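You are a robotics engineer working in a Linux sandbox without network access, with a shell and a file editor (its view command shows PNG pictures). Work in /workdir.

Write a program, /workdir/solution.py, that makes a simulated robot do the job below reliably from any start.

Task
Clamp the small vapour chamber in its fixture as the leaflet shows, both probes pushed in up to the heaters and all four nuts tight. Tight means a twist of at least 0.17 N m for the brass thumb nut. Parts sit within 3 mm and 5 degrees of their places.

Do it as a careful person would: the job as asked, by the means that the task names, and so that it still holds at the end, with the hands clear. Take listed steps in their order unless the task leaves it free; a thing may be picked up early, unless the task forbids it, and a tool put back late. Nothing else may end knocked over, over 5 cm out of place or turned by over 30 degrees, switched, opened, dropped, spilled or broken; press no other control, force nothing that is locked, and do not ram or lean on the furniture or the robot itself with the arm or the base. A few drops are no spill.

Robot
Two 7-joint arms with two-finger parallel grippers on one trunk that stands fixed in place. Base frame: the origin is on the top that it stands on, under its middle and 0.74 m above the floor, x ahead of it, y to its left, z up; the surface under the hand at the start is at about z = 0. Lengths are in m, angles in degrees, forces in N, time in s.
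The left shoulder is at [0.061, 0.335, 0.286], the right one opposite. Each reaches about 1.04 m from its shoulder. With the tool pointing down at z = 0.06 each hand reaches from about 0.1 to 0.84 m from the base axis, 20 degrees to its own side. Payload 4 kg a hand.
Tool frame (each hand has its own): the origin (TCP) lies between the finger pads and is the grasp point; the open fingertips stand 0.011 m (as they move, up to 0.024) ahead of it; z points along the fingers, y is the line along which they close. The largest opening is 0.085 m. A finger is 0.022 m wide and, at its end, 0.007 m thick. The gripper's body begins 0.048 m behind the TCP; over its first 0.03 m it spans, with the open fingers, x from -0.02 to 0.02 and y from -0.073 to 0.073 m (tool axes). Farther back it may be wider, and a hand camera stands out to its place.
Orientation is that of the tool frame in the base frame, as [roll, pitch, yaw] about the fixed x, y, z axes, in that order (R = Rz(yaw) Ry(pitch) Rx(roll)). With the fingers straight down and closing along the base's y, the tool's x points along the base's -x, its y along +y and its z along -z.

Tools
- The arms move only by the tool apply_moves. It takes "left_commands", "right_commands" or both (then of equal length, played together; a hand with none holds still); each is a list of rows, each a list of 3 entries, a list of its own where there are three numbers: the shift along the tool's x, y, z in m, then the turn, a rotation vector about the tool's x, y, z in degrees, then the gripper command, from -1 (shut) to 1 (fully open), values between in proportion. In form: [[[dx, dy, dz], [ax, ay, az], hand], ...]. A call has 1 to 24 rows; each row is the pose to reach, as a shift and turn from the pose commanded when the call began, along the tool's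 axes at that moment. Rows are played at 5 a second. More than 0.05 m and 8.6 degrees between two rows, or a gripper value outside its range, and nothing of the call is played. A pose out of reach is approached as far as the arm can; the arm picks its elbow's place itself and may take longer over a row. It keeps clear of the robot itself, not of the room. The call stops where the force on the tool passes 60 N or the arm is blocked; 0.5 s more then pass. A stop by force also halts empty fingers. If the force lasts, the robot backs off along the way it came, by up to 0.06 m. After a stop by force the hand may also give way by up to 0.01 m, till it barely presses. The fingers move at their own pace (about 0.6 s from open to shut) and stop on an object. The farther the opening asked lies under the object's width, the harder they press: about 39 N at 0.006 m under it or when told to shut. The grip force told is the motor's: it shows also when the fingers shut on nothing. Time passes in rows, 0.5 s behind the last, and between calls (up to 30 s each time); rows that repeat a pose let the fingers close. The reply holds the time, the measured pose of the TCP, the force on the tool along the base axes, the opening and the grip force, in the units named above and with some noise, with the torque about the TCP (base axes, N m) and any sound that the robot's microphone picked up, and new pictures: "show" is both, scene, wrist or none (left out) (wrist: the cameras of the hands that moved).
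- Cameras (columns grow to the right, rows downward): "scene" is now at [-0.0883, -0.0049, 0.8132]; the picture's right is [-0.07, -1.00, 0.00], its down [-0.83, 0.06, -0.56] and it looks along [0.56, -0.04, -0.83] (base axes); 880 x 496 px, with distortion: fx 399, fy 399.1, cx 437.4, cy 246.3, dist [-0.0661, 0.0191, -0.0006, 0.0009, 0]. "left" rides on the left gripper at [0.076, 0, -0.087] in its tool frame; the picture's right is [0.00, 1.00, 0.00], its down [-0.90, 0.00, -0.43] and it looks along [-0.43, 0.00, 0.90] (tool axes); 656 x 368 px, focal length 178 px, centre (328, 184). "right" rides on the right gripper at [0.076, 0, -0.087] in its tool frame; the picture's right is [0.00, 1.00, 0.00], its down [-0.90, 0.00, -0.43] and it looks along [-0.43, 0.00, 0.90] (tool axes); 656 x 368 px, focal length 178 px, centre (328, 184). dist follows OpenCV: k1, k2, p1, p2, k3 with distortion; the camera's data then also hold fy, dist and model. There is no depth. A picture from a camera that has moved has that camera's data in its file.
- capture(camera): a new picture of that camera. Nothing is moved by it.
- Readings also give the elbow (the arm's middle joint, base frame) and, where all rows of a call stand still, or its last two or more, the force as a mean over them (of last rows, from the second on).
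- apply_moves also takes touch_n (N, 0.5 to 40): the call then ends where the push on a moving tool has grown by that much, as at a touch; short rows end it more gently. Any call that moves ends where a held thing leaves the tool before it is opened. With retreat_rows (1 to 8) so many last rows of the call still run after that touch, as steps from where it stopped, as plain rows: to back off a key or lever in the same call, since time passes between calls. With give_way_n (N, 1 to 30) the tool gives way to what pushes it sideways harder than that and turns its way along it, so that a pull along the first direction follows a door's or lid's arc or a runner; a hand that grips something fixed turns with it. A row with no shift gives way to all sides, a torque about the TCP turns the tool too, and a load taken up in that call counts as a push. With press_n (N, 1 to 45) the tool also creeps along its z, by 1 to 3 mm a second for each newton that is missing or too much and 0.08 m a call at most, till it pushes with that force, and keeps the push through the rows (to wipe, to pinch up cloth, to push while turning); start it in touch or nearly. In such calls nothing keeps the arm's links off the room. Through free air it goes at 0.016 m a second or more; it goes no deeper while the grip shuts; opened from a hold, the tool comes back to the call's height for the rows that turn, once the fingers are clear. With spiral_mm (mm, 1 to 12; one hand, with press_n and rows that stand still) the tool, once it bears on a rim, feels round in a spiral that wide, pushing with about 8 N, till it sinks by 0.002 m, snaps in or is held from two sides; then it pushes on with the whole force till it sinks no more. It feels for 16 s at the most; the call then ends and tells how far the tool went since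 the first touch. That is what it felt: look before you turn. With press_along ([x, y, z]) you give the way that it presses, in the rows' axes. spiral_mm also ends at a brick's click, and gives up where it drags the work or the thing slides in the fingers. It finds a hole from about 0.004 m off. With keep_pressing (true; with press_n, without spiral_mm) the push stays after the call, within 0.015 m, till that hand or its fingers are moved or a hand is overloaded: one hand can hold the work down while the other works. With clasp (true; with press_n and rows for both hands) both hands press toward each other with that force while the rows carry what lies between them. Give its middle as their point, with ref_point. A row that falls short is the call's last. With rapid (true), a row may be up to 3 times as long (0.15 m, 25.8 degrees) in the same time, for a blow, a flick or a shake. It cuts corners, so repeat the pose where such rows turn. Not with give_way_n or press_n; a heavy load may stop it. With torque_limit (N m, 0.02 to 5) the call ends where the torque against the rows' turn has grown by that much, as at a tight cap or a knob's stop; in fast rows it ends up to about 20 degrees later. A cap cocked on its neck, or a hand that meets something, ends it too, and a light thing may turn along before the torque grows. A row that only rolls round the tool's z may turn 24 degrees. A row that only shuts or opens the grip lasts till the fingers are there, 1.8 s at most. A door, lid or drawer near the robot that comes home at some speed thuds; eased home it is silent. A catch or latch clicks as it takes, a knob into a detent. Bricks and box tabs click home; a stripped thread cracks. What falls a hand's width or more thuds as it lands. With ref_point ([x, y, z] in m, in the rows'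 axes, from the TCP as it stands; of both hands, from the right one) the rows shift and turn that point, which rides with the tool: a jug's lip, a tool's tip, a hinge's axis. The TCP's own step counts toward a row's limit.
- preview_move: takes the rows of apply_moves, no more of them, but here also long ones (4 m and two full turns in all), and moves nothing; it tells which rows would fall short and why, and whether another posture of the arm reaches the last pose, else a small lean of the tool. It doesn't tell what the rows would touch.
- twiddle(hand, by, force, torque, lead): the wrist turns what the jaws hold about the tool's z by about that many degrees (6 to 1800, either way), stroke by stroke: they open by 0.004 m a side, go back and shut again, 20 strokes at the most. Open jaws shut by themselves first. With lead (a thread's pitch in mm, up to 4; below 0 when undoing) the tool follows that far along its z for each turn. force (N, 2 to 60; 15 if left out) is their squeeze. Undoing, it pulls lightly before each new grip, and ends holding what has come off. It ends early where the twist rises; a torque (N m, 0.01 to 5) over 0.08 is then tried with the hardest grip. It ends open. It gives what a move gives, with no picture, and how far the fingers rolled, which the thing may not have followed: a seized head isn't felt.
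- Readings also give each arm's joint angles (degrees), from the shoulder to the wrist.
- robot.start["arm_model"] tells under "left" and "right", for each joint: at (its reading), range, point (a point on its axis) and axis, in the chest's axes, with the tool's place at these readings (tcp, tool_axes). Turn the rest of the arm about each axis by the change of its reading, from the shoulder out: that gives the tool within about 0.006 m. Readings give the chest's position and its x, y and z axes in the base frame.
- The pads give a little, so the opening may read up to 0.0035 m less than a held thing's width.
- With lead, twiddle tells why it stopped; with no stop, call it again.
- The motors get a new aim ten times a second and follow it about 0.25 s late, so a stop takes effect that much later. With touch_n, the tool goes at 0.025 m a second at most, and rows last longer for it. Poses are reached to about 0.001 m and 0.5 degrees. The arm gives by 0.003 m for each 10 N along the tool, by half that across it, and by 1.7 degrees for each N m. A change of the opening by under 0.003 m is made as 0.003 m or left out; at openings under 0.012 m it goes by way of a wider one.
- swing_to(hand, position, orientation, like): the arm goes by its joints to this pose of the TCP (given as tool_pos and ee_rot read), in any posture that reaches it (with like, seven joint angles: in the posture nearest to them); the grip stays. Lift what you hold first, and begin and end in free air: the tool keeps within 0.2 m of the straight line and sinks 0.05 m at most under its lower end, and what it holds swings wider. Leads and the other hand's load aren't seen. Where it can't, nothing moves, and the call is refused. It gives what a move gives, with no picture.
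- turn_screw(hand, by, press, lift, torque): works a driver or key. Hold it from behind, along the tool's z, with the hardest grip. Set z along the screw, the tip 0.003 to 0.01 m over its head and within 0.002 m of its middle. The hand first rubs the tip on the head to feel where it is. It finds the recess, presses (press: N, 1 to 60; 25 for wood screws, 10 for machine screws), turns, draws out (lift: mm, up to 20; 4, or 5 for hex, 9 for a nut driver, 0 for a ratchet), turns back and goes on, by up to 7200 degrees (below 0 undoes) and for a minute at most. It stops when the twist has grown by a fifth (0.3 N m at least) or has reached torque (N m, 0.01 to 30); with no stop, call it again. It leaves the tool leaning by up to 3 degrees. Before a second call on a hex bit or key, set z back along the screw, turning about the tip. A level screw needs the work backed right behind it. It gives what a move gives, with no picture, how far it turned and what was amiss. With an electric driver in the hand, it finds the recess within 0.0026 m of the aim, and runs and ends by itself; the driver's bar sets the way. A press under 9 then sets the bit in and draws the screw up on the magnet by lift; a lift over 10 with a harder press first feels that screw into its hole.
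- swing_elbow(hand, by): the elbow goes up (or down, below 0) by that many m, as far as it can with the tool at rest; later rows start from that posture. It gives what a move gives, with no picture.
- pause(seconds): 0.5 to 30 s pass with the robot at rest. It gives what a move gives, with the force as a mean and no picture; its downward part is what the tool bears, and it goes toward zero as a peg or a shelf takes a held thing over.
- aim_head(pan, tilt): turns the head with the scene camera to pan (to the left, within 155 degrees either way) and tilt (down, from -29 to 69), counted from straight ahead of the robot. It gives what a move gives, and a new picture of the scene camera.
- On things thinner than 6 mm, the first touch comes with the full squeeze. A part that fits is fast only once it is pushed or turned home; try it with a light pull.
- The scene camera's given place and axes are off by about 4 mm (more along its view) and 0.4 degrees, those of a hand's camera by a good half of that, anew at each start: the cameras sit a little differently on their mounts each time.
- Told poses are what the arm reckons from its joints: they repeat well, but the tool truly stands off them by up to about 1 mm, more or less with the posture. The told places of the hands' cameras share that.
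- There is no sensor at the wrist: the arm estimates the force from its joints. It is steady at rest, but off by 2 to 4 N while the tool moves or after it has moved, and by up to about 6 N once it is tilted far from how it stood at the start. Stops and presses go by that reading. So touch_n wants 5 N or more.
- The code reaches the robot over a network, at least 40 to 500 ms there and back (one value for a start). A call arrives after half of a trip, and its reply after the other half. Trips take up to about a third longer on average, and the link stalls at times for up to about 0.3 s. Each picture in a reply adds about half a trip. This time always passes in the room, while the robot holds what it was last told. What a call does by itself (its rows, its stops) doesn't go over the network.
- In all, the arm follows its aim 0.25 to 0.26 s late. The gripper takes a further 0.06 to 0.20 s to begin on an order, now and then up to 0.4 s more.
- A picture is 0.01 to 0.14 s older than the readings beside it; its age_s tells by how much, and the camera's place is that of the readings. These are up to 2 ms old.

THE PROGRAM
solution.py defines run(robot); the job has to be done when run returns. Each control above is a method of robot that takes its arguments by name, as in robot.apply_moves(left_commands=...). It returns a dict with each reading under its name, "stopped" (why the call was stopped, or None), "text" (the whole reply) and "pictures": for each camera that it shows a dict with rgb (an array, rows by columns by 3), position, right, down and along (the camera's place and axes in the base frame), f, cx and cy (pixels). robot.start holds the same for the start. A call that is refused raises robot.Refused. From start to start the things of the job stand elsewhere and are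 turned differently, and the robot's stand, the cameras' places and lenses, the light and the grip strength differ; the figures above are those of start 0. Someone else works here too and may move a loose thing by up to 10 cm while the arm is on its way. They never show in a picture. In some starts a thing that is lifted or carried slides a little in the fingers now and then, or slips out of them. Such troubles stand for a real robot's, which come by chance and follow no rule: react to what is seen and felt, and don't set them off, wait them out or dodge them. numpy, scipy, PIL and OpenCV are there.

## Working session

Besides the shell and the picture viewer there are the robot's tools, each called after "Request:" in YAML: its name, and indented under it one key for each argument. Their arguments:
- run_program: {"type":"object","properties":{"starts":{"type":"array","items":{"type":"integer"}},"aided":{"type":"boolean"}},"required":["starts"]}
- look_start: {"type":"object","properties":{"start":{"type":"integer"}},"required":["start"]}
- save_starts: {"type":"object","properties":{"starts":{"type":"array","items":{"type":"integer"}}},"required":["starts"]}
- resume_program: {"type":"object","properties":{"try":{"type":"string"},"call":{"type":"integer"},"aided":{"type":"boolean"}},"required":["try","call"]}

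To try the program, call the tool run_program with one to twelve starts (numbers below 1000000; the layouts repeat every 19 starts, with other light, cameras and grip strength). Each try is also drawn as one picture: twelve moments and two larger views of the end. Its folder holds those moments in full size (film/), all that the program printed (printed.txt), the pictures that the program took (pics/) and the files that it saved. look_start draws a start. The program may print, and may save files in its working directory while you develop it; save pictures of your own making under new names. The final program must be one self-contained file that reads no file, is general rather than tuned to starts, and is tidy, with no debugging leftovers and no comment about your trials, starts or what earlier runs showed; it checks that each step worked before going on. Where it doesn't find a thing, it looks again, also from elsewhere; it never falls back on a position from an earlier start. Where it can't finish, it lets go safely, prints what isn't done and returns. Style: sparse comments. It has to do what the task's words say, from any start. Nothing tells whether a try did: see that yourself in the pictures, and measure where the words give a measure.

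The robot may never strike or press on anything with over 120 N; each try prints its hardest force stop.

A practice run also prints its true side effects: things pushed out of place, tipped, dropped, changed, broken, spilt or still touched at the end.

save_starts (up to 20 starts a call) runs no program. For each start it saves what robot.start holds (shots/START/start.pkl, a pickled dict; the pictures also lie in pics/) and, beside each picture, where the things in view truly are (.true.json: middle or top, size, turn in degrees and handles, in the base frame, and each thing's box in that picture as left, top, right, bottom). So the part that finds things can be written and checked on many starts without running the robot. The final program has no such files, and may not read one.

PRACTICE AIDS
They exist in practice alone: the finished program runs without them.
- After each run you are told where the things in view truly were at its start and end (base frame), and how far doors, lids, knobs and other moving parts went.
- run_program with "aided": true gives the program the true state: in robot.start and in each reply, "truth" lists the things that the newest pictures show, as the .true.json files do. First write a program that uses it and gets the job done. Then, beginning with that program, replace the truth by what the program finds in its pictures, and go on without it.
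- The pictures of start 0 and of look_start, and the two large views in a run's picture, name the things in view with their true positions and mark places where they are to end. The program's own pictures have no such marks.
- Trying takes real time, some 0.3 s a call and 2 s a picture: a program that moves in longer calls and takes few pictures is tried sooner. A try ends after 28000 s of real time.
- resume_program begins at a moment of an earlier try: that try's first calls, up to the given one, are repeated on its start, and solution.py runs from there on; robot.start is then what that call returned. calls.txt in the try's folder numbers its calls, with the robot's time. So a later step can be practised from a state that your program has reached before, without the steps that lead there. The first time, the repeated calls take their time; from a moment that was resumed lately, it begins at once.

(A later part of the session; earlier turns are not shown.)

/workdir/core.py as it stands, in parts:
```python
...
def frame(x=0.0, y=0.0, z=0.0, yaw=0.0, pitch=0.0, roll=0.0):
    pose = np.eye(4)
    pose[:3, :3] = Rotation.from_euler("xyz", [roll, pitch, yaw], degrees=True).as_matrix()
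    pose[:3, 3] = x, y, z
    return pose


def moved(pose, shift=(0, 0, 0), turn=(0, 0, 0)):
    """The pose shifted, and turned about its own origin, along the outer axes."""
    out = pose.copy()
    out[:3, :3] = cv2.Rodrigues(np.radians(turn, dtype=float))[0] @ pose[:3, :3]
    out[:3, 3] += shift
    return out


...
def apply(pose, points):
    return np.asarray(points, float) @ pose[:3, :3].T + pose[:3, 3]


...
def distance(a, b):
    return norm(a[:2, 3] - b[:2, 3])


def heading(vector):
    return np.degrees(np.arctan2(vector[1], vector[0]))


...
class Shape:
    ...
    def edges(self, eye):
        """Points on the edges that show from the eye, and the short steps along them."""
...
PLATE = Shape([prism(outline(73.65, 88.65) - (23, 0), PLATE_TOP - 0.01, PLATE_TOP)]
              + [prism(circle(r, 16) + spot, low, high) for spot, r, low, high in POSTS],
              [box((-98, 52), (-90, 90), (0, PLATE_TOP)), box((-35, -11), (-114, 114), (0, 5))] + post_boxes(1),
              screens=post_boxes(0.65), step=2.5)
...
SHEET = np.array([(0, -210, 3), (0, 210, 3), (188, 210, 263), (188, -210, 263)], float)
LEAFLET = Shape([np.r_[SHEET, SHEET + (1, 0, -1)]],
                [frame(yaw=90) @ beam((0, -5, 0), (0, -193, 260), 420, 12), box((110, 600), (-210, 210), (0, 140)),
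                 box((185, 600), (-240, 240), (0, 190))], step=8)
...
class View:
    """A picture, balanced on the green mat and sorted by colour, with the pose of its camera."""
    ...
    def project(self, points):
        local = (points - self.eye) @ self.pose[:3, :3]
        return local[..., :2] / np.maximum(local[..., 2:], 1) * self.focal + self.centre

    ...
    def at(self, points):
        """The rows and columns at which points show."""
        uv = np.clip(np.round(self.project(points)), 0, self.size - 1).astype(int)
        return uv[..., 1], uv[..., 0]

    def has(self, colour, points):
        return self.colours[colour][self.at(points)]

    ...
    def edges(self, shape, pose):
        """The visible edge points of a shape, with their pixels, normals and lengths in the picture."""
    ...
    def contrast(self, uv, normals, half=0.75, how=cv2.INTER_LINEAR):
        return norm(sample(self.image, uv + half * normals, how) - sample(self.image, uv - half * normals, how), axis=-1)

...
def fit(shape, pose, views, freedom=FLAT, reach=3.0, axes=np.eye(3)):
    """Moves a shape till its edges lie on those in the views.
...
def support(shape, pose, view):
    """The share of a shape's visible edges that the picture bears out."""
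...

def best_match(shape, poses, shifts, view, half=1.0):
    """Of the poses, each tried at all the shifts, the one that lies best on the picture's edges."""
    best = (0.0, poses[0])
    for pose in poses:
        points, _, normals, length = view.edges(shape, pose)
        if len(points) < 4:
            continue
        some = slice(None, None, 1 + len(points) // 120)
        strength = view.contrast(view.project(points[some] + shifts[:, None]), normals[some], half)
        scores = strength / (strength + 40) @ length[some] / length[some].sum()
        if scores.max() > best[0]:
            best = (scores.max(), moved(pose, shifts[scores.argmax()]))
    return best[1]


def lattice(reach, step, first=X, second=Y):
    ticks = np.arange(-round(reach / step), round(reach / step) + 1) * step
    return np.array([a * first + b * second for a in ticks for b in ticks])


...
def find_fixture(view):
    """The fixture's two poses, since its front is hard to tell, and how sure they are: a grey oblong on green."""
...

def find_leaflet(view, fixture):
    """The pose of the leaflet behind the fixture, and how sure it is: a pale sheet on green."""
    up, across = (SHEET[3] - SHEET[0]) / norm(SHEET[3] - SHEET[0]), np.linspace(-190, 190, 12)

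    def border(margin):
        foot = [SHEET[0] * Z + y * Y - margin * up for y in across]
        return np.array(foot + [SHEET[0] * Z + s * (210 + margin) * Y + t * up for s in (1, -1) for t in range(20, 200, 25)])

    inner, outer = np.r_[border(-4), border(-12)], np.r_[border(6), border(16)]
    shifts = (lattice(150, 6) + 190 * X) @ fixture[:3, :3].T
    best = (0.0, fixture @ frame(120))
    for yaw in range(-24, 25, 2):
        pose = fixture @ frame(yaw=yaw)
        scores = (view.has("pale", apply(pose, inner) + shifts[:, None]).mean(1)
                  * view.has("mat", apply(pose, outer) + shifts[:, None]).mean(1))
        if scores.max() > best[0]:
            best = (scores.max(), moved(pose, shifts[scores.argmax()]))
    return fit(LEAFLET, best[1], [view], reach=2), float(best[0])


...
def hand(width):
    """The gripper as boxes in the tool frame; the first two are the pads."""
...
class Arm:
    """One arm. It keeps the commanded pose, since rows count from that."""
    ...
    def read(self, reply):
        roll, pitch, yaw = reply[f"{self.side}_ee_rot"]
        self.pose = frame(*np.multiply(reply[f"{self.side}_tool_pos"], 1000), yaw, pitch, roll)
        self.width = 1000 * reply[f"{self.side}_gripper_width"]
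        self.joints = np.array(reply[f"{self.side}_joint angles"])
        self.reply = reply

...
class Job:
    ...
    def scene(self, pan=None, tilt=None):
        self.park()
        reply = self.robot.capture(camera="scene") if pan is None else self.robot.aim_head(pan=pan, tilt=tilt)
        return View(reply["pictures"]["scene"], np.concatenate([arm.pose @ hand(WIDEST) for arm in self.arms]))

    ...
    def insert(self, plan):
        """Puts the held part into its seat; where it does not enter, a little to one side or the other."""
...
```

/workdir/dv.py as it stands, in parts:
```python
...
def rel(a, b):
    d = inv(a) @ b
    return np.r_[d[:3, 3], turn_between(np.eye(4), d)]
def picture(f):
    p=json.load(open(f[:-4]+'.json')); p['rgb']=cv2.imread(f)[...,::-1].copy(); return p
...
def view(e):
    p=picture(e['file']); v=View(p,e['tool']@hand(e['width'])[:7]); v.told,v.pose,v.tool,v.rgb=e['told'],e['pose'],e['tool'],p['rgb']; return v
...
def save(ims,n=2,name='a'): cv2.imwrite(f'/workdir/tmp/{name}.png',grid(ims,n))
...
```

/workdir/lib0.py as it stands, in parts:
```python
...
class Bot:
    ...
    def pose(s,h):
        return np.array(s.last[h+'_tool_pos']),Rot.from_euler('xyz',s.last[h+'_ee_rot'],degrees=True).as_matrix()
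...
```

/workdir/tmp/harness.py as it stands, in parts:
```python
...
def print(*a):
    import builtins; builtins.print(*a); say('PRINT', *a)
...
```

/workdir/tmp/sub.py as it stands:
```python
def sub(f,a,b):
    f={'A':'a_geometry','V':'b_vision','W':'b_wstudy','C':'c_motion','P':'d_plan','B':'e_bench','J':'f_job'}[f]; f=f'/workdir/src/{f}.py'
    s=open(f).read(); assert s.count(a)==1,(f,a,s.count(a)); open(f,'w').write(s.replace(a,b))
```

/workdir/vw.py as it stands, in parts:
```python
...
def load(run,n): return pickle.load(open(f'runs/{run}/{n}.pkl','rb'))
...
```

```bash
cd /workdir; sed -n 243,424p src/b_vision.py
```

```text
@functools.cache
def skin(kind):
    """Points on the faces of a part's body, and their normals."""
    if SYMMETRY[kind]:
        faces = [(lattice(0.7, 0.35, *np.delete(np.eye(3), k, 0)) + s * np.eye(3)[k], s * np.eye(3)[k]) for k in range(3) for s in (1, -1)]
    else:
        faces = [(level(circle(0.76, 16), s), s * Z) for s in (1, -1)]
        faces += [(0.95 * out + np.outer(np.linspace(-0.75, 0.75, 5), Z), out) for out in level(circle(1), 0)]
    return (np.concatenate([apply(SHAPES[kind].boxes[0], points) for points, _ in faces]),
            np.concatenate([np.tile(normal, (len(points), 1)) for points, normal in faces]))


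def upper_face(kind, pose):
    """The points on a part that look up. Its other sides may mirror the mat."""
    points, normals = skin(kind)
    up = normals @ pose[2, :3]
    return apply(pose, points[up > 0.85 * up.max()])


def surroundings(kind, pose, view):
    """Pixels just outside the outline of a part."""
    points = np.concatenate([SHAPES[kind].body, *corners(SHAPES[kind].screens)])
    hull = cv2.convexHull(view.project(apply(pose, points)).astype(np.float32))[:, 0]
    rim = np.concatenate([np.linspace(a, b, 2 + int(norm(b - a) / 2))[1:] for a, b in zip(hull, np.roll(hull, 1, 0))])
    outward = rim - rim.mean(0)
    uv = np.clip(np.round(rim + 3.5 * outward / (norm(outward, axis=1, keepdims=True) + 1e-9)), 0, view.size - 1).astype(int)
    return uv[:, 1], uv[:, 0]


def coloured(kind, pose, view):
    """How well the colour on top of a part agrees with the view, where it shows."""
    points = upper_face(kind, pose)
    seen, own = view.sees(points), view.has(COLOUR[kind], points) | (kind in SHINY) & view.has("gleam", points)
    if kind == "heater" and pose[2, 2] < -0.7:
        own = view.has("pale", points)
    return min(1.0, (own & seen).sum() / (0.75 * max(seen.sum(), 0.5 * len(seen))))


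def base_mark(pose, view):
    """Whether a white strip shows along the top of a heater just where it lies on its side and has its base."""
    up = np.abs(pose[2, :3]).argmax()
    strips = {}
    for out, sense in itertools.product(np.delete(np.arange(3), up), (1, -1)):
        a, b, c = np.eye(3)[[up, out, 3 - up - out]]
        line = 1.5 * Z + 9.7 * np.sign(pose[2, up]) * a + np.outer(np.arange(-7, 8, 2), c)
        white = np.max([view.has("pale", apply(pose, line + sense * far * b)) for far in (11.2, 12)], 0)
        strips[out, sense] = white.mean()
    base = strips.pop((2, -1), 1)
    return (0.4 + 0.6 * base) * (1 - 0.5 * max(strips.values()) ** 2)


def hollow(middle, radius, view):
    """How much darker a spot on a level face is than a ring around it, from 0 to 1."""
    light = sample(view.value, view.project(middle + level(np.r_[[(0, 0)], circle(radius, 8)], 0))[None])[0]
    return np.clip((1 - light[0] / (np.median(light[1:]) + 1)) / 0.25, 0, 1)


def marks(kind, pose, view):
    """Tells like parts and stances apart by their bores, pockets, base, label and tube."""
    if kind == "chamber":
        label = min(1.0, 2 * view.has("pale", apply(pose, lattice(1, 0.5, 9 * X, 2.5 * Y) + (0, -16, 2))).mean())
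        tube = apply(pose, [(x, 12, 0) for x in range(44, 54, 2)])
        return 0.4 + 0.4 * (label if pose[2, 2] > 0 else 0.3) + 0.2 * (1 - view.has("mat", tube).mean())
    mark = base_mark(pose, view) if kind == "heater" and pose[2, 2] > -0.7 else 1.0
    if kind == "sink" or tilt_of(pose) > 30:
        return mark
    top = SHAPES[kind].half[2] * Z
    if kind == "cradle":
        hole = np.mean([hollow(apply(pose, x * X) + top, 17, view) for x in POCKETS])
        return 0.7 + 0.3 * hole if pose[2, 2] > 0 else 1 - 0.5 * hole
    hole = hollow(pose[:3, 3] + top, 5.5, view)
    return mark * (1 - 0.5 * hole if SYMMETRY[kind] else 0.6 + 0.4 * hole)


def shown(kind, pose, view):
    return view.sees(apply(pose, SHAPES[kind].body), 0).mean()


def likeness(kind, pose, view):
    """How well edges and colours in the view agree with such a part in that pose, from 0 to 1."""
    return np.sqrt(support(SHAPES[kind], pose, view) * shown(kind, pose, view)) * coloured(kind, pose, view) * marks(kind, pose, view)


def stances(kind, yaws):
    """The ways in which a part may be found, in groups of like poses."""
    turns = np.arange(0, 180, 12.0)
    if not SYMMETRY[kind]:
        return [[frame()], [frame(yaw=a, roll=90) for a in turns]]
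    if kind == "heater":
        return [[frame(yaw=a / 2) for a in turns]]
    return [[frame(yaw=a + end) for a in yaws] for end in ((0, 180) if SYMMETRY[kind] == 360 else (0,))]


def steady(kind, pose):
    """The freedom of a part that keeps its height and its tilt."""
    return 20, 20, 0, 0, 0, 20 * (SYMMETRY[kind] > 0 or tilt_of(pose) > 30)


def reading(kind, pose, view):
    """A part in that pose, rated by the view. One that stands square and apart on the mat is the likelier."""
    around, pixel = surroundings(kind, pose, view), view.pixel(pose[:3, 3])
    apart = (1 - 0.8 * view.colours[COLOUR[kind]][around].mean()) * min(1.0, 0.5 + view.colours["mat"][around].mean())
    odd = tilt_of(pose) > 1 or pose[2, 3] > SHAPES[kind].half[2] + 4
    return Part(kind, pose, likeness(kind, pose, view) * apart * (1 if not odd else 0.85 if pixel < CLOSE else 0.5), pixel)


def seen_again(part, view):
    """A known part as a closer view shows it. One that was studied keeps the way it lies."""
    freedom = steady(part.kind, part.pose) if part.on_mat else (1, 1, 0, 0, 0, 1)
    again = reading(part.kind, fit(part.shape, part.pose, [view], freedom), view)
    again.studied = part.studied and again.score > 0.4 * part.score
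    return again


def recognise(kind, spot, yaw, view):
    """The best reading of a patch at that spot as a part of this kind."""
    shape, pixel = SHAPES[kind], view.pixel(spot)
    size = shape.half.max()
    shifts = lattice(max(4.0, 2 * pixel, 0.2 * size), max(0.9 * pixel, 0.035 * size))
    parts = []
    for group in stances(kind, yaw + np.arange(-12, 13, 4.0)):
        poses = [moved(p, (spot[0], spot[1], rest_height(kind, p))) for p in group]
        parts.append(reading(kind, fit(shape, best_match(shape, poses, shifts, view), [view], steady(kind, poses[0]), 2), view))
    best = max(parts, key=lambda p: p.score)
    if kind == "chamber" and 0.1 < best.score < 0.85 and pixel < 2:
        best = max(parts + list(propped(best, view)), key=lambda p: p.score)
    return best


def propped(part, view):
    """Readings of a flat part that lies partly or wholly on something."""
    for roll, pitch in ((0, 0), (20, 0), (-20, 0), (0, 11), (0, -11), (15, 8), (15, -8), (-15, 8), (-15, -8)):
        pose = part.pose @ frame(pitch=pitch, roll=roll)
        height = rest_height(part.kind, pose) if roll or pitch else REST_TOP
        pose[:3, 3] = view.ground(view.project(part.spot), height)[0]
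        pose = best_match(part.shape, [pose @ frame(yaw=a) for a in (-8, -4, 0, 4, 8)], lattice(4, part.pixel), view)
        pose = fit(part.shape, pose, [view], (5, 5, 5, 8, 8, 5), 3)
        lowest = pose[2, 3] - rest_height(part.kind, pose)
        if abs(lowest) < 3.5 and tilt_of(pose) > 4 or abs(lowest - REST_TOP) < 5 and tilt_of(pose) < 5:
            for end in (0, 180):
                yield reading(part.kind, fit(part.shape, pose @ frame(yaw=end), [view], (2, 2, 3, 3, 3, 2), 1.5), view)


def patches(view, colour, known):
    """The outlines of the patches of a colour outside the known things, and of the holes in them."""
    mask = view.colours[colour].astype(np.uint8)
    if colour in ("pale", "black"):
        mask = cv2.morphologyEx(mask, cv2.MORPH_OPEN, np.ones((2, 2) if colour == "pale" else (3, 3), np.uint8))
    if colour != "pale":
        mask = cv2.morphologyEx(mask, cv2.MORPH_CLOSE, np.ones((3, 3), np.uint8))
    outlines = cv2.findContours(mask * ~known, cv2.RETR_LIST, cv2.CHAIN_APPROX_NONE)[0]
    holes = cv2.findContours(view.colours[colour].astype(np.uint8), cv2.RETR_LIST, cv2.CHAIN_APPROX_NONE)[0]
    return [[c[:, 0].astype(float) for c in found if len(c) >= 4 and sense * cv2.contourArea(c, True) > 0]
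            for found, sense in ((outlines, -1), (holes, 1))]


def proposals(view, kind, known):
    """Spots, each with a yaw, where a part of this kind may be."""
    half, apart, found = SHAPES[kind].half[2], max(4.0, 0.2 * SHAPES[kind].half.max()), []
    for colour in [COLOUR[kind]] + ["glare"] * (kind in SHINY):
        outlines, holes = patches(view, colour, known)
        tries = [(c, share * half, AREAS[kind]) for c in outlines for share in (1.1, 2)]
        tries += [(c, 2 * half, (6, 90)) for c in holes if not SYMMETRY[kind]]
        for contour, height, (least, most) in tries:
            rim = view.ground(contour, height)[:, :2].astype(np.float32)
            middle, sides, angle = cv2.minAreaRect(rim)
            spot = np.r_[middle, half]
            if least < cv2.contourArea(cv2.convexHull(rim)) < most and all(norm(spot - s) > apart for s, _ in found):
                found.append((spot, angle + 90 * (sides[0] < sides[1])))
    return found


def sifted(parts):
    """The parts that have no better rival in their place."""
    kept = []
    for part in sorted(parts, key=lambda p: -p.score - 0.3 * p.studied):
        if part.score > 0.12 and not any(part.overlaps(other) for other in kept):
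            kept.append(part)
    return kept
```

Request:
save_starts:
  starts: [317,400,401,402,403,404,405,406,407,408,409,410,411,412,413,414,415,416,417,418]

```text
shots/317: start.pkl, pics/000_scene.true.json, pics/000_right.true.json, pics/000_left.true.json
shots/400: start.pkl, pics/000_scene.true.json, pics/000_right.true.json, pics/000_left.true.json
shots/401: start.pkl, pics/000_scene.true.json, pics/000_right.true.json, pics/000_left.true.json
shots/402: start.pkl, pics/000_scene.true.json, pics/000_right.true.json, pics/000_left.true.json
shots/403: start.pkl, pics/000_scene.true.json, pics/000_right.true.json, pics/000_left.true.json
shots/404: start.pkl, pics/000_scene.true.json, pics/000_right.true.json, pics/000_left.true.json
shots/405: start.pkl, pics/000_scene.true.json, pics/000_right.true.json, pics/000_left.true.json
shots/406: start.pkl, pics/000_scene.true.json, pics/000_right.true.json, pics/000_left.true.json
shots/407: start.pkl, pics/000_scene.true.json, pics/000_right.true.json, pics/000_left.true.json
shots/408: start.pkl, pics/000_scene.true.json, pics/000_right.true.json, pics/000_left.true.json
shots/409: start.pkl, pics/000_scene.true.json, pics/000_right.true.json, pics/000_left.true.json
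shots/410: start.pkl, pics/000_scene.true.json, pics/000_right.true.json, pics/000_left.true.json
shots/411: start.pkl, pics/000_scene.true.json, pics/000_right.true.json, pics/000_left.true.json
shots/412: start.pkl, pics/000_scene.true.json, pics/000_right.true.json, pics/000_left.true.json
shots/413: start.pkl, pics/000_scene.true.json, pics/000_right.true.json, pics/000_left.true.json
shots/414: start.pkl, pics/000_scene.true.json, pics/000_right.true.json, pics/000_left.true.json
shots/415: start.pkl, pics/000_scene.true.json, pics/000_right.true.json, pics/000_left.true.json
shots/416: start.pkl, pics/000_scene.true.json, pics/000_right.true.json, pics/000_left.true.json
shots/417: start.pkl, pics/000_scene.true.json, pics/000_right.true.json, pics/000_left.true.json
shots/418: start.pkl, pics/000_scene.true.json, pics/000_right.true.json, pics/000_left.true.json
```

Request:
save_starts:
  starts: [419,420,421,422,423,424,425,426,427,428,429,430,431,432,433,434,435,436,437,438]

```text
shots/419: start.pkl, pics/000_scene.true.json, pics/000_right.true.json, pics/000_left.true.json
shots/420: start.pkl, pics/000_scene.true.json, pics/000_right.true.json, pics/000_left.true.json
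shots/421: start.pkl, pics/000_scene.true.json, pics/000_right.true.json, pics/000_left.true.json
shots/422: start.pkl, pics/000_scene.true.json, pics/000_right.true.json, pics/000_left.true.json
shots/423: start.pkl, pics/000_scene.true.json, pics/000_right.true.json, pics/000_left.true.json
shots/424: start.pkl, pics/000_scene.true.json, pics/000_right.true.json, pics/000_left.true.json
shots/425: start.pkl, pics/000_scene.true.json, pics/000_right.true.json, pics/000_left.true.json
shots/426: start.pkl, pics/000_scene.true.json, pics/000_right.true.json, pics/000_left.true.json
shots/427: start.pkl, pics/000_scene.true.json, pics/000_right.true.json, pics/000_left.true.json
shots/428: start.pkl, pics/000_scene.true.json, pics/000_right.true.json, pics/000_left.true.json
shots/429: start.pkl, pics/000_scene.true.json, pics/000_right.true.json, pics/000_left.true.json
shots/430: start.pkl, pics/000_scene.true.json, pics/000_right.true.json, pics/000_left.true.json
shots/431: start.pkl, pics/000_scene.true.json, pics/000_right.true.json, pics/000_left.true.json
shots/432: start.pkl, pics/000_scene.true.json, pics/000_right.true.json, pics/000_left.true.json
shots/433: start.pkl, pics/000_scene.true.json, pics/000_right.true.json, pics/000_left.true.json
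shots/434: start.pkl, pics/000_scene.true.json, pics/000_right.true.json, pics/000_left.true.json
shots/435: start.pkl, pics/000_scene.true.json, pics/000_right.true.json, pics/000_left.true.json
shots/436: start.pkl, pics/000_scene.true.json, pics/000_right.true.json, pics/000_left.true.json
shots/437: start.pkl, pics/000_scene.true.json, pics/000_right.true.json, pics/000_left.true.json
shots/438: start.pkl, pics/000_scene.true.json, pics/000_right.true.json, pics/000_left.true.json
```

Request:
save_starts:
  starts: [439,440,441,442,443,444,445,446,447,448,449,450,451,452,453,454,455,456,457,458]

```text
shots/439: start.pkl, pics/000_scene.true.json, pics/000_right.true.json, pics/000_left.true.json
shots/440: start.pkl, pics/000_scene.true.json, pics/000_right.true.json, pics/000_left.true.json
shots/441: start.pkl, pics/000_scene.true.json, pics/000_right.true.json, pics/000_left.true.json
shots/442: start.pkl, pics/000_scene.true.json, pics/000_right.true.json, pics/000_left.true.json
shots/443: start.pkl, pics/000_scene.true.json, pics/000_right.true.json, pics/000_left.true.json
shots/444: start.pkl, pics/000_scene.true.json, pics/000_right.true.json, pics/000_left.true.json
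shots/445: start.pkl, pics/000_scene.true.json, pics/000_right.true.json, pics/000_left.true.json
shots/446: start.pkl, pics/000_scene.true.json, pics/000_right.true.json, pics/000_left.true.json
shots/447: start.pkl, pics/000_scene.true.json, pics/000_right.true.json, pics/000_left.true.json
shots/448: start.pkl, pics/000_scene.true.json, pics/000_right.true.json, pics/000_left.true.json
shots/449: start.pkl, pics/000_scene.true.json, pics/000_right.true.json, pics/000_left.true.json
shots/450: start.pkl, pics/000_scene.true.json, pics/000_right.true.json, pics/000_left.true.json
shots/451: start.pkl, pics/000_scene.true.json, pics/000_right.true.json, pics/000_left.true.json
shots/452: start.pkl, pics/000_scene.true.json, pics/000_right.true.json, pics/000_left.true.json
shots/453: start.pkl, pics/000_scene.true.json, pics/000_right.true.json, pics/000_left.true.json
shots/454: start.pkl, pics/000_scene.true.json, pics/000_right.true.json, pics/000_left.true.json
shots/455: start.pkl, pics/000_scene.true.json, pics/000_right.true.json, pics/000_left.true.json
shots/456: start.pkl, pics/000_scene.true.json, pics/000_right.true.json, pics/000_left.true.json
shots/457: start.pkl, pics/000_scene.true.json, pics/000_right.true.json, pics/000_left.true.json
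shots/458: start.pkl, pics/000_scene.true.json, pics/000_right.true.json, pics/000_left.true.json
```

Request:
save_starts:
  starts: [469,488,507,526,545,564,583,602,475,494,476,495,465,484,468,487,513,514,503,506]

```text
shots/469: start.pkl, pics/000_scene.true.json, pics/000_right.true.json, pics/000_left.true.json
shots/488: start.pkl, pics/000_scene.true.json, pics/000_right.true.json, pics/000_left.true.json
shots/507: start.pkl, pics/000_scene.true.json, pics/000_right.true.json, pics/000_left.true.json
shots/526: start.pkl, pics/000_scene.true.json, pics/000_right.true.json, pics/000_left.true.json
shots/545: start.pkl, pics/000_scene.true.json, pics/000_right.true.json, pics/000_left.true.json
shots/564: start.pkl, pics/000_scene.true.json, pics/000_right.true.json, pics/000_left.true.json
shots/583: start.pkl, pics/000_scene.true.json, pics/000_right.true.json, pics/000_left.true.json
shots/602: start.pkl, pics/000_scene.true.json, pics/000_right.true.json, pics/000_left.true.json
shots/475: start.pkl, pics/000_scene.true.json, pics/000_right.true.json, pics/000_left.true.json
shots/494: start.pkl, pics/000_scene.true.json, pics/000_right.true.json, pics/000_left.true.json
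shots/476: start.pkl, pics/000_scene.true.json, pics/000_right.true.json, pics/000_left.true.json
shots/495: start.pkl, pics/000_scene.true.json, pics/000_right.true.json, pics/000_left.true.json
shots/465: start.pkl, pics/000_scene.true.json, pics/000_right.true.json, pics/000_left.true.json
shots/484: start.pkl, pics/000_scene.true.json, pics/000_right.true.json, pics/000_left.true.json
shots/468: start.pkl, pics/000_scene.true.json, pics/000_right.true.json, pics/000_left.true.json
shots/487: start.pkl, pics/000_scene.true.json, pics/000_right.true.json, pics/000_left.true.json
shots/513: start.pkl, pics/000_scene.true.json, pics/000_right.true.json, pics/000_left.true.json
shots/514: start.pkl, pics/000_scene.true.json, pics/000_right.true.json, pics/000_left.true.json
shots/503: start.pkl, pics/000_scene.true.json, pics/000_right.true.json, pics/000_left.true.json
shots/506: start.pkl, pics/000_scene.true.json, pics/000_right.true.json, pics/000_left.true.json
```

```bash
cd /workdir; cat > tmp/lf.py <<'EOF'
import sys; sys.path.insert(0,'/workdir'); sys.path.insert(0,'/workdir/tmp')
from dv import *
import core
def true_leaflet(n):
    for k in [n]+[int(d) for d in os.listdir('/workdir/shots') if int(d)%19==n%19]:
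        for g in glob.glob(f'/workdir/shots/{k}/pics/*.true.json'):
            t=json.load(open(g)); t=t if isinstance(t,list) else t.get('things',t)
            for x in t:
                if 'leaflet' in x['name']: return frame(*np.multiply(x['centre'],1e3)[:2],0,x['yaw']+90)@frame(-95)
def cases():
    for n in sorted(map(int,os.listdir('/workdir/shots'))):
        s=pickle.load(open(f'/workdir/shots/{n}/start.pkl','rb')); 
        class R: start=s
        yield n,'start',View(s['pictures']['scene'],np.concatenate([Arm(R,d).pose@hand(85) for d in ('left','right')]))
    for d in sorted(glob.glob('/workdir/runs/0[23]*_start*')):
        fs=sorted(glob.glob(d+'/pics/*scene.png'),key=lambda f:int(os.path.basename(f).split('_')[0]))
        if len(fs)>1 and int(os.path.basename(fs[1]).split('_')[0])<25: yield int(d.split('start')[1]),d[-14:],View(picture(fs[1]))
if __name__=='__main__':
    rows=[]
    for n,tag,v in cases():
        T=true_leaflet(n%19 if not os.path.exists(f'/workdir/shots/{n}') else n); F=pickle.load(open(f'/workdir/tmp/lay{n%19}.pkl','rb'))[0]
        poses,sure=find_fixture(v); L=[find_leaflet(v,q) for q in poses]; i=int(L[1][1]>L[0][1])
        up=(SHEET[3]-SHEET[0])/norm(SHEET[3]-SHEET[0]); pts=apply(T,np.array([3*Z+y*Y+8*up for y in np.linspace(-190,190,20)]))
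        a=v.at(pts); e=rel(T,L[i][0]); ef=rel(F,poses[i])
        rows.append((L[i][1],n,n%19,tag,round(sure,2),round(L[1-i][1],2),e[[0,1,5]].round(),ef[[0,1,5]].round(),np.median(v.depth[a]).round(2),np.median(v.value[a]).round()))
    rows.sort(key=lambda r:r[0])
    for k,r in enumerate(rows):
        if k<14 or np.abs(r[6]).max()>12 or np.abs(r[7]).max()>10: print('%.2f'%r[0],*r[1:])
    print(len(rows),'other max',sorted(r[5] for r in rows)[-6:],'sure min',sorted(r[4] for r in rows)[:6],'depth',sorted(float(r[8]) for r in rows)[-8:],'value',sorted(float(r[9]) for r in rows)[:8])
EOF
time python tmp/lf.py
```

```text
0.28 336 13 s/036_start336 0.88 0.28 [-10. -12.   1.] [-6.  2. -2.] 0.18 207.0
0.29 317 13 s/036_start317 0.9 0.28 [-248. -130.  155.] [-53.   9. 178.] 0.2 206.0
0.29 317 13 start 0.89 0.29 [-245. -126.  155.] [-53.   9. 178.] 0.2 204.0
0.42 456 0 start 0.92 0.29 [ 8. 14. -0.] [ 5. -5. -2.] 0.15 94.0
0.44 450 13 start 0.92 0.28 [ 1. -1.  1.] [-5.  5. -1.] 0.09 235.0
0.44 514 1 start 0.93 0.27 [ 3. 17.  0.] [ 1. 10. -2.] 0.05 137.0
0.45 488 13 start 0.93 0.28 [ 5. 37.  1.] [-2. -1. -2.] 0.08 135.0
0.46 400 1 start 0.94 0.26 [-2.  3. -0.] [-3.  4. -2.] 0.08 148.0
0.46 476 1 start 0.93 0.28 [ -2. -45.   0.] [-3.  4. -2.] 0.11 168.0
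0.47 494 0 start 0.94 0.28 [-14.   2.  -0.] [-15. -14.  -2.] 0.15 173.0
0.50 408 9 start 0.93 0.28 [ -1. -56.  -0.] [ 6. -3.  2.] 0.09 153.0
0.50 104 9 s/029_start104 0.92 0.29 [ 2. -1.  2.] [14.  1.  2.] 0.16 134.0
0.50 1 1 start 0.94 0.27 [-6. 15.  0.] [-8.  4. -2.] 0.13 154.0
0.50 507 13 start 0.94 0.28 [  0. -11.   1.] [-5.  3. -2.] 0.1 148.0
0.51 104 9 s/024_start104 0.93 0.29 [ 2. -1.  2.] [14.  1.  2.] 0.16 134.0
0.51 602 13 start 0.94 0.26 [ -2. -14.   0.] [-10.  -2.  -2.] 0.09 156.0
0.51 437 0 start 0.94 0.28 [ 0.  7. -0.] [ -4. -13.  -2.] 0.11 132.0
0.52 457 1 start 0.94 0.28 [ 9. 25.  0.] [ 5. 12. -2.] 0.12 109.0
0.52 9 9 start 0.91 0.27 [ 3. 25. -0.] [ 8. 11.  2.] 0.08 135.0
0.54 39 1 start 0.94 0.3 [ -6. -10.   0.] [ -7. -14.  -2.] 0.08 198.0
0.54 38 0 start 0.9 0.33 [-6.  4. -0.] [ -8. -14.  -2.] 0.09 145.0
0.55 304 0 s/033_start304 0.93 0.31 [-1. 13. -0.] [ -4. -13.  -2.] 0.07 152.0
0.55 31 12 start 0.92 0.28 [-1. 33. -0.] [-14.  14.   2.] 0.1 137.0
0.56 0 0 start 0.94 0.26 [-10.   8.   0.] [-13.  -9.  -1.] 0.12 141.0
0.56 19 0 start 0.95 0.27 [ 5. 14. -0.] [ 2. -3. -2.] 0.11 131.0
0.56 32 13 start 0.93 0.28 [  2. -15.   0.] [-5.  1. -2.] 0.14 161.0
0.56 583 13 start 0.93 0.27 [ -1. -15.   1.] [-7.  0. -2.] 0.08 163.0
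0.57 304 0 s/036_start304 0.93 0.31 [-1. 13. -0.] [ -4. -13.  -2.] 0.07 152.0
0.57 323 0 s/036_start323 0.94 0.3 [ 1.  6. -1.] [ -1. -16.  -2.] 0.09 156.0
0.57 431 13 start 0.93 0.25 [ -6. -15.   0.] [-14.   1.  -2.] 0.1 149.0
0.58 513 0 start 0.95 0.26 [1. 6. 2.] [ -6. -16.  -2.] 0.11 144.0
0.58 13 13 start 0.93 0.27 [  5. -17.   1.] [-1.  1. -2.] 0.07 149.0
0.59 51 13 start 0.93 0.27 [ -4. -24.   0.] [-13. -10.  -2.] 0.06 177.0
0.59 203 13 s/031_start203 0.92 0.28 [ -7. -15.   0.] [-13.  -1.  -2.] 0.09 149.0
0.59 343 1 s/036_start343 0.92 0.29 [ 0. 18.  0.] [-2.  5. -2.] 0.08 133.0
0.59 545 13 start 0.91 0.26 [ -8. -13.  -2.] [-18.  -7.  -2.] 0.08 215.0
0.59 202 12 s/031_start202 0.94 0.28 [-5. 15.  0.] [-15.   5.   2.] 0.09 139.0
0.59 449 12 start 0.93 0.28 [-1.  6. -0.] [-12.   3.   2.] 0.11 154.0
0.59 50 12 start 0.88 0.26 [ 5. 17.  2.] [-10.   9.   2.] 0.08 116.0
0.59 13 13 ns/021_start13 0.93 0.29 [  6. -20.   1.] [-1.  1. -2.] 0.06 148.0
0.59 13 13 ns/023_start13 0.93 0.29 [  5. -19.   1.] [-1.  1. -2.] 0.06 148.0
0.60 313 9 s/036_start313 0.92 0.29 [-2. 23. -0.] [3. 8. 2.] 0.07 153.0
0.61 12 12 start 0.94 0.28 [11. 20. -0.] [0. 1. 2.] 0.26 89.0
0.61 487 12 start 0.94 0.28 [-2. 11. -0.] [-11.   0.   2.] 0.05 144.0
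0.61 427 9 start 0.91 0.31 [ 1. 23.  0.] [6. 3. 2.] 0.06 158.0
0.61 107 12 s/024_start107 0.94 0.29 [ 5. 16. -0.] [-6.  5.  2.] 0.08 160.0
0.62 332 9 s/036_start332 0.92 0.3 [ 4.  1. -0.] [11. -5.  2.] 0.07 123.0
0.62 430 12 start 0.92 0.31 [-7. 14. -0.] [-17.   6.   2.] 0.09 144.0
0.64 411 12 start 0.93 0.29 [-11.   6.   0.] [-20.  -0.   2.] 0.12 138.0
0.68 429 11 start 0.9 0.29 [14. -3. -2.] [-1.  1. -0.] 0.09 116.0
0.70 453 16 start 0.92 0.31 [  1. -13.  -0.] [  3. -16.   0.] 0.07 140.0
0.73 432 14 start 0.95 0.31 [13.  4.  0.] [ 4.  4. -1.] 0.24 90.0
0.81 420 2 start 0.92 0.33 [  3. -11.   1.] [ 12. -10.   1.] 0.07 126.0
0.83 443 6 start 0.94 0.33 [ 14. -11.   0.] [13.  0.  0.] 0.27 82.0
0.83 447 10 start 0.9 0.31 [ 2.  5. -0.] [ 0. 13.  0.] 0.09 147.0
0.83 451 14 start 0.94 0.34 [ 7. 13. -0.] [-2. 21.  0.] 0.1 130.0
0.84 21 2 start 0.9 0.33 [14.  3.  0.] [18.  1.  0.] 0.26 84.0
0.84 421 3 start 0.89 0.39 [-6.  2.  1.] [-11.   5.   0.] 0.1 138.0
0.85 416 17 start 0.88 0.32 [-7. -3.  0.] [-11.   6.   0.] 0.09 169.0
0.86 30 11 start 0.91 0.31 [ 9.  6. -0.] [ 6. 11.  1.] 0.13 113.0
0.86 409 10 start 0.9 0.31 [-2.  1.  0.] [-3. 12. -0.] 0.11 146.0
0.86 200 10 s/031_start200 0.88 0.32 [-4.  9. -0.] [-6. 16.  0.] 0.14 156.0
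0.88 448 11 start 0.92 0.29 [15. -4. -0.] [11. -1.  1.] 0.28 84.0
0.88 101 6 s/024_start101 0.9 0.31 [9. 4. 0.] [12. 14.  1.] 0.13 163.0
0.89 40 2 start 0.9 0.33 [-0.  4.  0.] [11.  2. -0.] 0.09 162.0
0.89 414 15 start 0.94 0.33 [17.  1.  0.] [ 8. -7. -0.] 0.37 81.0
0.89 458 2 start 0.92 0.34 [2. 1. 0.] [13. -3.  0.] 0.06 152.0
0.90 17 17 start 0.86 0.33 [-9. -2. -1.] [-13.   2.  -1.] 0.08 132.0
0.90 425 7 start 0.87 0.36 [ -1. -18.  -0.] [ -0. -13.   0.] 0.06 144.0
0.90 103 8 s/024_start103 0.93 0.31 [15.  4. -0.] [15. -3.  0.] 0.2 111.0
0.90 206 16 s/031_start206 0.94 0.32 [  6. -15.   0.] [  5. -17.   1.] 0.1 136.0
0.91 3 3 start 0.85 0.37 [-11.  -6.   0.] [-17.  -2.  -0.] 0.1 131.0
0.91 22 3 start 0.88 0.38 [-5. -2.  1.] [-11.  -1.   1.] 0.09 183.0
0.91 433 15 start 0.93 0.37 [-1. -4.  0.] [ -6. -11.  -0.] 0.09 146.0
0.91 103 8 s/029_start103 0.93 0.31 [15.  4. -0.] [15. -3.  0.] 0.2 111.0
0.91 307 3 s/033_start307 0.91 0.37 [12. 12.  0.] [ 2. 11.  0.] 0.16 95.0
0.95 49 11 start 0.88 0.29 [-10.   7.  -0.] [-11.   7.  -0.] 0.06 139.0
0.95 306 2 s/033_start306 0.91 0.32 [ -2. -12.   0.] [  9. -13.  -0.] 0.07 161.0
201 other max [0.37, 0.37, 0.38, 0.38, 0.38, 0.39] sure min [0.85, 0.85, 0.86, 0.87, 0.87, 0.87] depth [0.20000000298023224, 0.20000000298023224, 0.23999999463558197, 0.25999999046325684, 0.25999999046325684, 0.27000001072883606, 0.2800000011920929, 0.3700000047683716] value [81.0, 82.0, 84.0, 84.0, 89.0, 90.0, 94.0, 95.0]
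real	5m17.576s
user	5m19.149s
sys	0m17.556s
```

```bash
cd /workdir; cat > tmp/lf2.py <<'EOF'
import sys; sys.path.insert(0,'/workdir'); sys.path.insert(0,'/workdir/tmp')
from lf import *
import time
def find_leaflet2(view, fixture):
    """The pose of the leaflet behind the fixture, and how sure it is: a sheet that hides the mat, with mat before its foot."""
    sheet = frame(z=3, pitch=-np.degrees(np.arctan2(260, 188)))
    inner = apply(sheet, [(x, y, 0) for x in np.linspace(6, 315, 7) for y in np.linspace(-204, 204, 9)])
    before = apply(sheet, [(x, y, 0) for x in (-8, -18) for y in np.linspace(-190, 190, 12)])
    shifts = (lattice(150, 5) + 190 * X) @ fixture[:3, :3].T
    best = (0.0, fixture @ frame(120))
    for yaw in range(-24, 25, 2):
        pose = fixture @ frame(yaw=yaw)
        scores = ((1 - view.has("mat", apply(pose, inner) + shifts[:, None]).mean(1)) ** 2
                  * view.has("mat", apply(pose, before) + shifts[:, None]).mean(1))
        some = shifts[scores > 0.3]
        if len(some):
            scores = scores[scores > 0.3] * edginess(LEAFLET, pose, some, view, 1.8)
            if scores.max() > best[0]:
                best = (scores.max(), moved(pose, some[scores.argmax()]))
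    return fit(LEAFLET, best[1], [view], reach=2), float(best[0])
def edginess(shape, pose, shifts, view, half):
    pose=moved(pose,shifts.mean(0)); shifts=shifts-shifts.mean(0)
    points, _, normals, length = view.edges(shape, pose)
    if len(points) < 4: return np.zeros(len(shifts))
    some = slice(None, None, 1 + len(points) // 120)
    strength = view.contrast(view.project(points[some] + shifts[:, None]), normals[some], half)
    return strength / (strength + 40) @ length[some] / length[some].sum()
if __name__=='__main__':
    f='/workdir/tmp/fixcache.pkl'; C=pickle.load(open(f,'rb')) if os.path.exists(f) else {}
    rows=[]; part=int(sys.argv[1])
    for k,(n,tag,v) in enumerate(cases()):
        if k%2!=part: continue
        T=true_leaflet(n%19 if not os.path.exists(f'/workdir/shots/{n}') else n)
        g=f'/workdir/tmp/fx/{n}_{tag.replace("/","")}.pkl'
        if not os.path.exists(g): pickle.dump(find_fixture(v),open(g,'wb'))
        poses,sure=pickle.load(open(g,'rb'))
        L=[(find_leaflet2 if len(sys.argv)<3 else core.find_leaflet)(v,q) for q in poses]; i=int(L[1][1]>L[0][1]); e=rel(T,L[i][0])
        rows.append((L[i][1],n,n%19,tag,round(L[1-i][1],2),e[[0,1,5]].round(),round(support(LEAFLET,L[i][0],v),2)))
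    rows.sort(key=lambda r:r[0])
    for k,r in enumerate(rows):
        if k<5 or np.abs(r[5]).max()>18: print('%.2f'%r[0],*r[1:])
    print(len(rows),'other max',sorted(r[4] for r in rows)[-6:], 'median',rows[len(rows)//2][0])
EOF
mkdir -p tmp/fx; export OMP_NUM_THREADS=1; time (python tmp/lf2.py 0 > tmp/m1.txt 2>&1 & python tmp/lf2.py 1 > tmp/m2.txt 2>&1; wait); cat tmp/m1.txt tmp/m2.txt
```

```text
0.19 108 13 s/024_start108 0.08 [ 1. -9.  0.] 0.25
0.19 50 12 start 0.07 [ 5. 17.  2.] 0.17
0.21 495 1 start 0.1 [-5. 13.  1.] 0.29
0.21 343 1 s/036_start343 0.05 [ 0. 18.  0.] 0.36
0.22 316 12 s/036_start316 0.08 [ 8.  4. -0.] 0.34
0.37 456 0 start 0.09 [ 8. 20. -0.] 0.46
101 other max [0.11, 0.11, 0.11, 0.12, 0.12, 0.12] median 0.36344636788370543
0.19 429 11 start 0.05 [ 5.  0. -2.] 0.29
0.23 335 12 s/036_start335 0.05 [ 2. 11. -0.] 0.34
0.23 465 9 start 0.08 [-7. 16.  0.] 0.35
0.23 431 13 start 0.11 [ -6. -10.   0.] 0.31
0.24 9 9 start 0.1 [ 3. 24. -0.] 0.33
0.28 51 13 start 0.09 [ -4. -20.   0.] 0.33
0.29 457 1 start 0.07 [ 9. 21.  0.] 0.38
0.29 19 0 start 0.07 [ 5. 19. -0.] 0.37
0.37 451 14 start 0.06 [ 8. 25. -0.] 0.47
100 other max [0.12, 0.12, 0.12, 0.12, 0.12, 0.14] median 0.3516808052512917
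real	3m29.530s
user	6m23.521s
sys	0m20.643s
```

```bash
cd /workdir; cat > tmp/e3.py <<'EOF'
import sys; sys.path.insert(0,'/workdir/tmp')
from sub import sub
s=open('/workdir/src/b_vision.py').read()
old=s[s.index('def find_leaflet'):]
sub('V',old,'''def find_leaflet(view, fixture):
    """The pose of the leaflet behind the fixture, and how sure it is: a light sheet with mat before its foot."""
    slope = frame(z=3, pitch=-heading(SHEET[2, ::2] - SHEET[1, ::2]))
    inner = apply(slope, [(x, y, 0) for x in np.linspace(6, 315, 7) for y in np.linspace(-204, 204, 9)])
    before = apply(slope, [(x, y, 0) for x in (-8, -18) for y in np.linspace(-190, 190, 12)])
    shifts = (lattice(150, 5) + 190 * X) @ fixture[:3, :3].T
    found = []
    for yaw in range(-24, 25, 2):
        pose = fixture @ frame(yaw=yaw)
        sheet = 1 - view.has("mat", apply(pose, inner) + shifts[:, None]).mean(1)
        sure = sheet ** 4 * view.has("mat", apply(pose, before) + shifts[:, None]).mean(1)
        some = np.argsort(-sure)[:300]
        pose = moved(pose, shifts[some[0]])
        scores = sure[some] * on_edges(LEAFLET, pose, shifts[some] - shifts[some[0]], view, 1.8)
        best = some[scores.argmax()]
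        found.append((scores.max(), moved(pose, shifts[best] - shifts[some[0]]), float(sure[best])))
    _, pose, sure = max(found, key=lambda f: f[0])
    return fit(LEAFLET, pose, [view], reach=2), sure
''')
old=s[s.index('def best_match'):s.index('def lattice')]
sub('V',old,'''def on_edges(shape, pose, shifts, view, half=1.0):
    """How well a shape lies on the picture's edges at each of these shifts."""
    points, _, normals, length = view.edges(shape, pose)
    if len(points) < 4:
        return np.zeros(len(shifts))
    some = slice(None, None, 1 + len(points) // 120)
    strength = view.contrast(view.project(points[some] + shifts[:, None]), normals[some], half)
    return strength / (strength + 40) @ length[some] / length[some].sum()


def best_match(shape, poses, shifts, view):
    """Of the poses, each tried at all the shifts, the one that lies best on the picture's edges."""
    scores = np.array([on_edges(shape, pose, shifts, view) for pose in poses])
    pose, shift = np.unravel_index(scores.argmax(), scores.shape)
    return moved(poses[pose], shifts[shift] * scores.any())


''')
EOF
python tmp/e3.py; sh build.sh; grep -n "best_match(" core.py | cut -c1-170; export OMP_NUM_THREADS=1; time (python tmp/lf2.py 0 c > tmp/m1.txt 2>&1 & python tmp/lf2.py 1 c > tmp/m2.txt 2>&1; wait); cat tmp/m1.txt tmp/m2.txt
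```

```text
468:def best_match(shape, poses, shifts, view):
659:        parts.append(reading(kind, fit(shape, best_match(shape, poses, shifts, view), [view], steady(kind, poses[0]), 2), view))
672:        pose = best_match(part.shape, [pose @ frame(yaw=a) for a in (-8, -4, 0, 4, 8)], lattice(4, part.pixel), view)
1111:            seen = fit(pads, best_match(pads, [np.eye(4)], shifts, view), [view], (3, 3, 3, 0, 0, 0), 1.5)
1677:                pose = fit(PLATE, best_match(PLATE, guesses, lattice(30, 2), views[0]), views)
0.67 12 12 start 0.43 [11. 13. -0.] 0.35
0.67 38 0 start 0.46 [-6. 14. -0.] 0.39
0.67 50 12 start 0.34 [ 5. 17.  2.] 0.17
0.67 430 12 start 0.43 [-7. 11. -0.] 0.34
0.67 506 12 start 0.37 [ 4.  9. -1.] 0.36
0.82 456 0 start 0.51 [ 8. 20. -0.] 0.46
101 other max [0.48, 0.51, 0.6, 0.6, 0.6, 0.67] median 0.8789357759471378
0.46 429 11 start 0.2 [ 5.  0. -2.] 0.29
0.67 47 9 start 0.39 [-5. -1.  0.] 0.36
0.67 449 12 start 0.43 [-1.  9. -0.] 0.33
0.67 465 9 start 0.31 [-7. 16.  0.] 0.35
0.67 503 9 start 0.28 [-3.  0.  0.] 0.39
0.72 514 1 start 0.37 [ 3. 23.  0.] 0.41
0.77 9 9 start 0.58 [ 3. 24. -0.] 0.33
0.77 51 13 start 0.43 [ -4. -20.   0.] 0.33
0.77 457 1 start 0.37 [ 9. 21.  0.] 0.38
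0.88 19 0 start 0.48 [ 5. 23. -0.] 0.4
0.94 451 14 start 0.23 [14. 20.  2.] 0.41
100 other max [0.51, 0.52, 0.52, 0.54, 0.58, 0.59] median 0.8789357759471378
real	1m55.900s
user	3m42.773s
sys	0m1.598s
```

```bash
cd /workdir; cat > tmp/lf3.py <<'EOF'
import sys; sys.path.insert(0,'/workdir'); sys.path.insert(0,'/workdir/tmp')
from lf import *
slope = frame(z=3, pitch=-heading(SHEET[2, ::2] - SHEET[1, ::2]))
rim = apply(slope, [(x, y, 0) for x in np.linspace(8, 313, 9) for y in (-202,202)]+[(x,y,0) for x in (8,313) for y in np.linspace(-190,190,10)])
rows=[]; part=int(sys.argv[1])
for k,(n,tag,v) in enumerate(cases()):
    if k%2!=part: continue
    T=true_leaflet(n%19 if not os.path.exists(f'/workdir/shots/{n}') else n)
    poses,sure=pickle.load(open(f'/workdir/tmp/fx/{n}_{tag.replace("/","")}.pkl','rb'))
    L=[find_leaflet(v,q) for q in poses]; i=int(distance(L[1][0],T)<distance(L[0][0],T))
    r=[]
    for j in (i,1-i):
        P=L[j][0]; val=v.value[v.at(apply(P,rim))]
        r+=[L[j][1],on_edges(LEAFLET,P,np.zeros((1,3)),v,1.8)[0],((val>70)&~v.has('mat',apply(P,rim))).mean(),np.median(val),support(PLATE,poses[j],v),on_edges(PLATE,poses[j],np.zeros((1,3)),v)[0]]
    rows.append([n]+r)
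np.save(f'/workdir/tmp/lf3_{part}.npy',rows)
EOF
export OMP_NUM_THREADS=1; (python tmp/lf3.py 0 & python tmp/lf3.py 1; wait); python - <<'EOF'
import numpy as np
np.set_printoptions(precision=2,suppress=True,linewidth=200)
R=np.r_[np.load('/workdir/tmp/lf3_0.npy'),np.load('/workdir/tmp/lf3_1.npy')]
for k,name in enumerate('sure edges light value platesup plateedge'.split()):
    a,b=R[:,1+k],R[:,7+k]; print(name,'true',np.percentile(a,[0,2,10,50]),'false',np.percentile(b,[50,90,98,100]),'ratio',np.percentile(a/(b+1e-6),[0,2,10,50]))
for name,f in (('sure*edges',lambda o:R[:,o]*R[:,o+1]),('sure*edges*light',lambda o:R[:,o]*R[:,o+1]*R[:,o+2]),('sure*light2',lambda o:R[:,o]*R[:,o+2]**2)):
    a,b=f(1),f(7); print(name,'true',np.percentile(a,[0,2,10,50]),'false',np.percentile(b,[50,90,98,100]),'ratio',np.percentile(a/(b+1e-6),[0,2,10,50]))
EOF
```

```text
sure true [0.46 0.67 0.72 0.88] false [0.29 0.46 0.59 0.67] ratio [1.14 1.32 1.62 3.08]
edges true [0.22 0.26 0.29 0.38] false [0.13 0.18 0.22 0.25] ratio [1.35 1.69 1.9  2.91]
light true [0.47 0.61 0.66 0.82] false [0.58 0.68 0.74 0.82] ratio [0.71 0.86 1.   1.42]
value true [114.36 123.34 129.56 149.6 ] false [ 97.65 126.51 141.73 151.37] ratio [1.01 1.1  1.2  1.49]
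platesup true [0.48 0.54 0.59 0.72] false [0.44 0.49 0.51 0.52] ratio [1.43 1.45 1.5  1.66]
plateedge true [0.35 0.36 0.4  0.46] false [0.32 0.37 0.4  0.41] ratio [1.29 1.32 1.38 1.45]
sure*edges true [0.13 0.18 0.21 0.33] false [0.04 0.07 0.08 0.08] ratio [2.56 3.18 3.67 8.65]
sure*edges*light true [0.06 0.12 0.14 0.28] false [0.02 0.04 0.05 0.06] ratio [ 2.27  3.04  3.81 12.81]
sure*light2 true [0.12 0.25 0.31 0.56] false [0.09 0.22 0.32 0.39] ratio [0.66 1.01 1.64 6.88]
```

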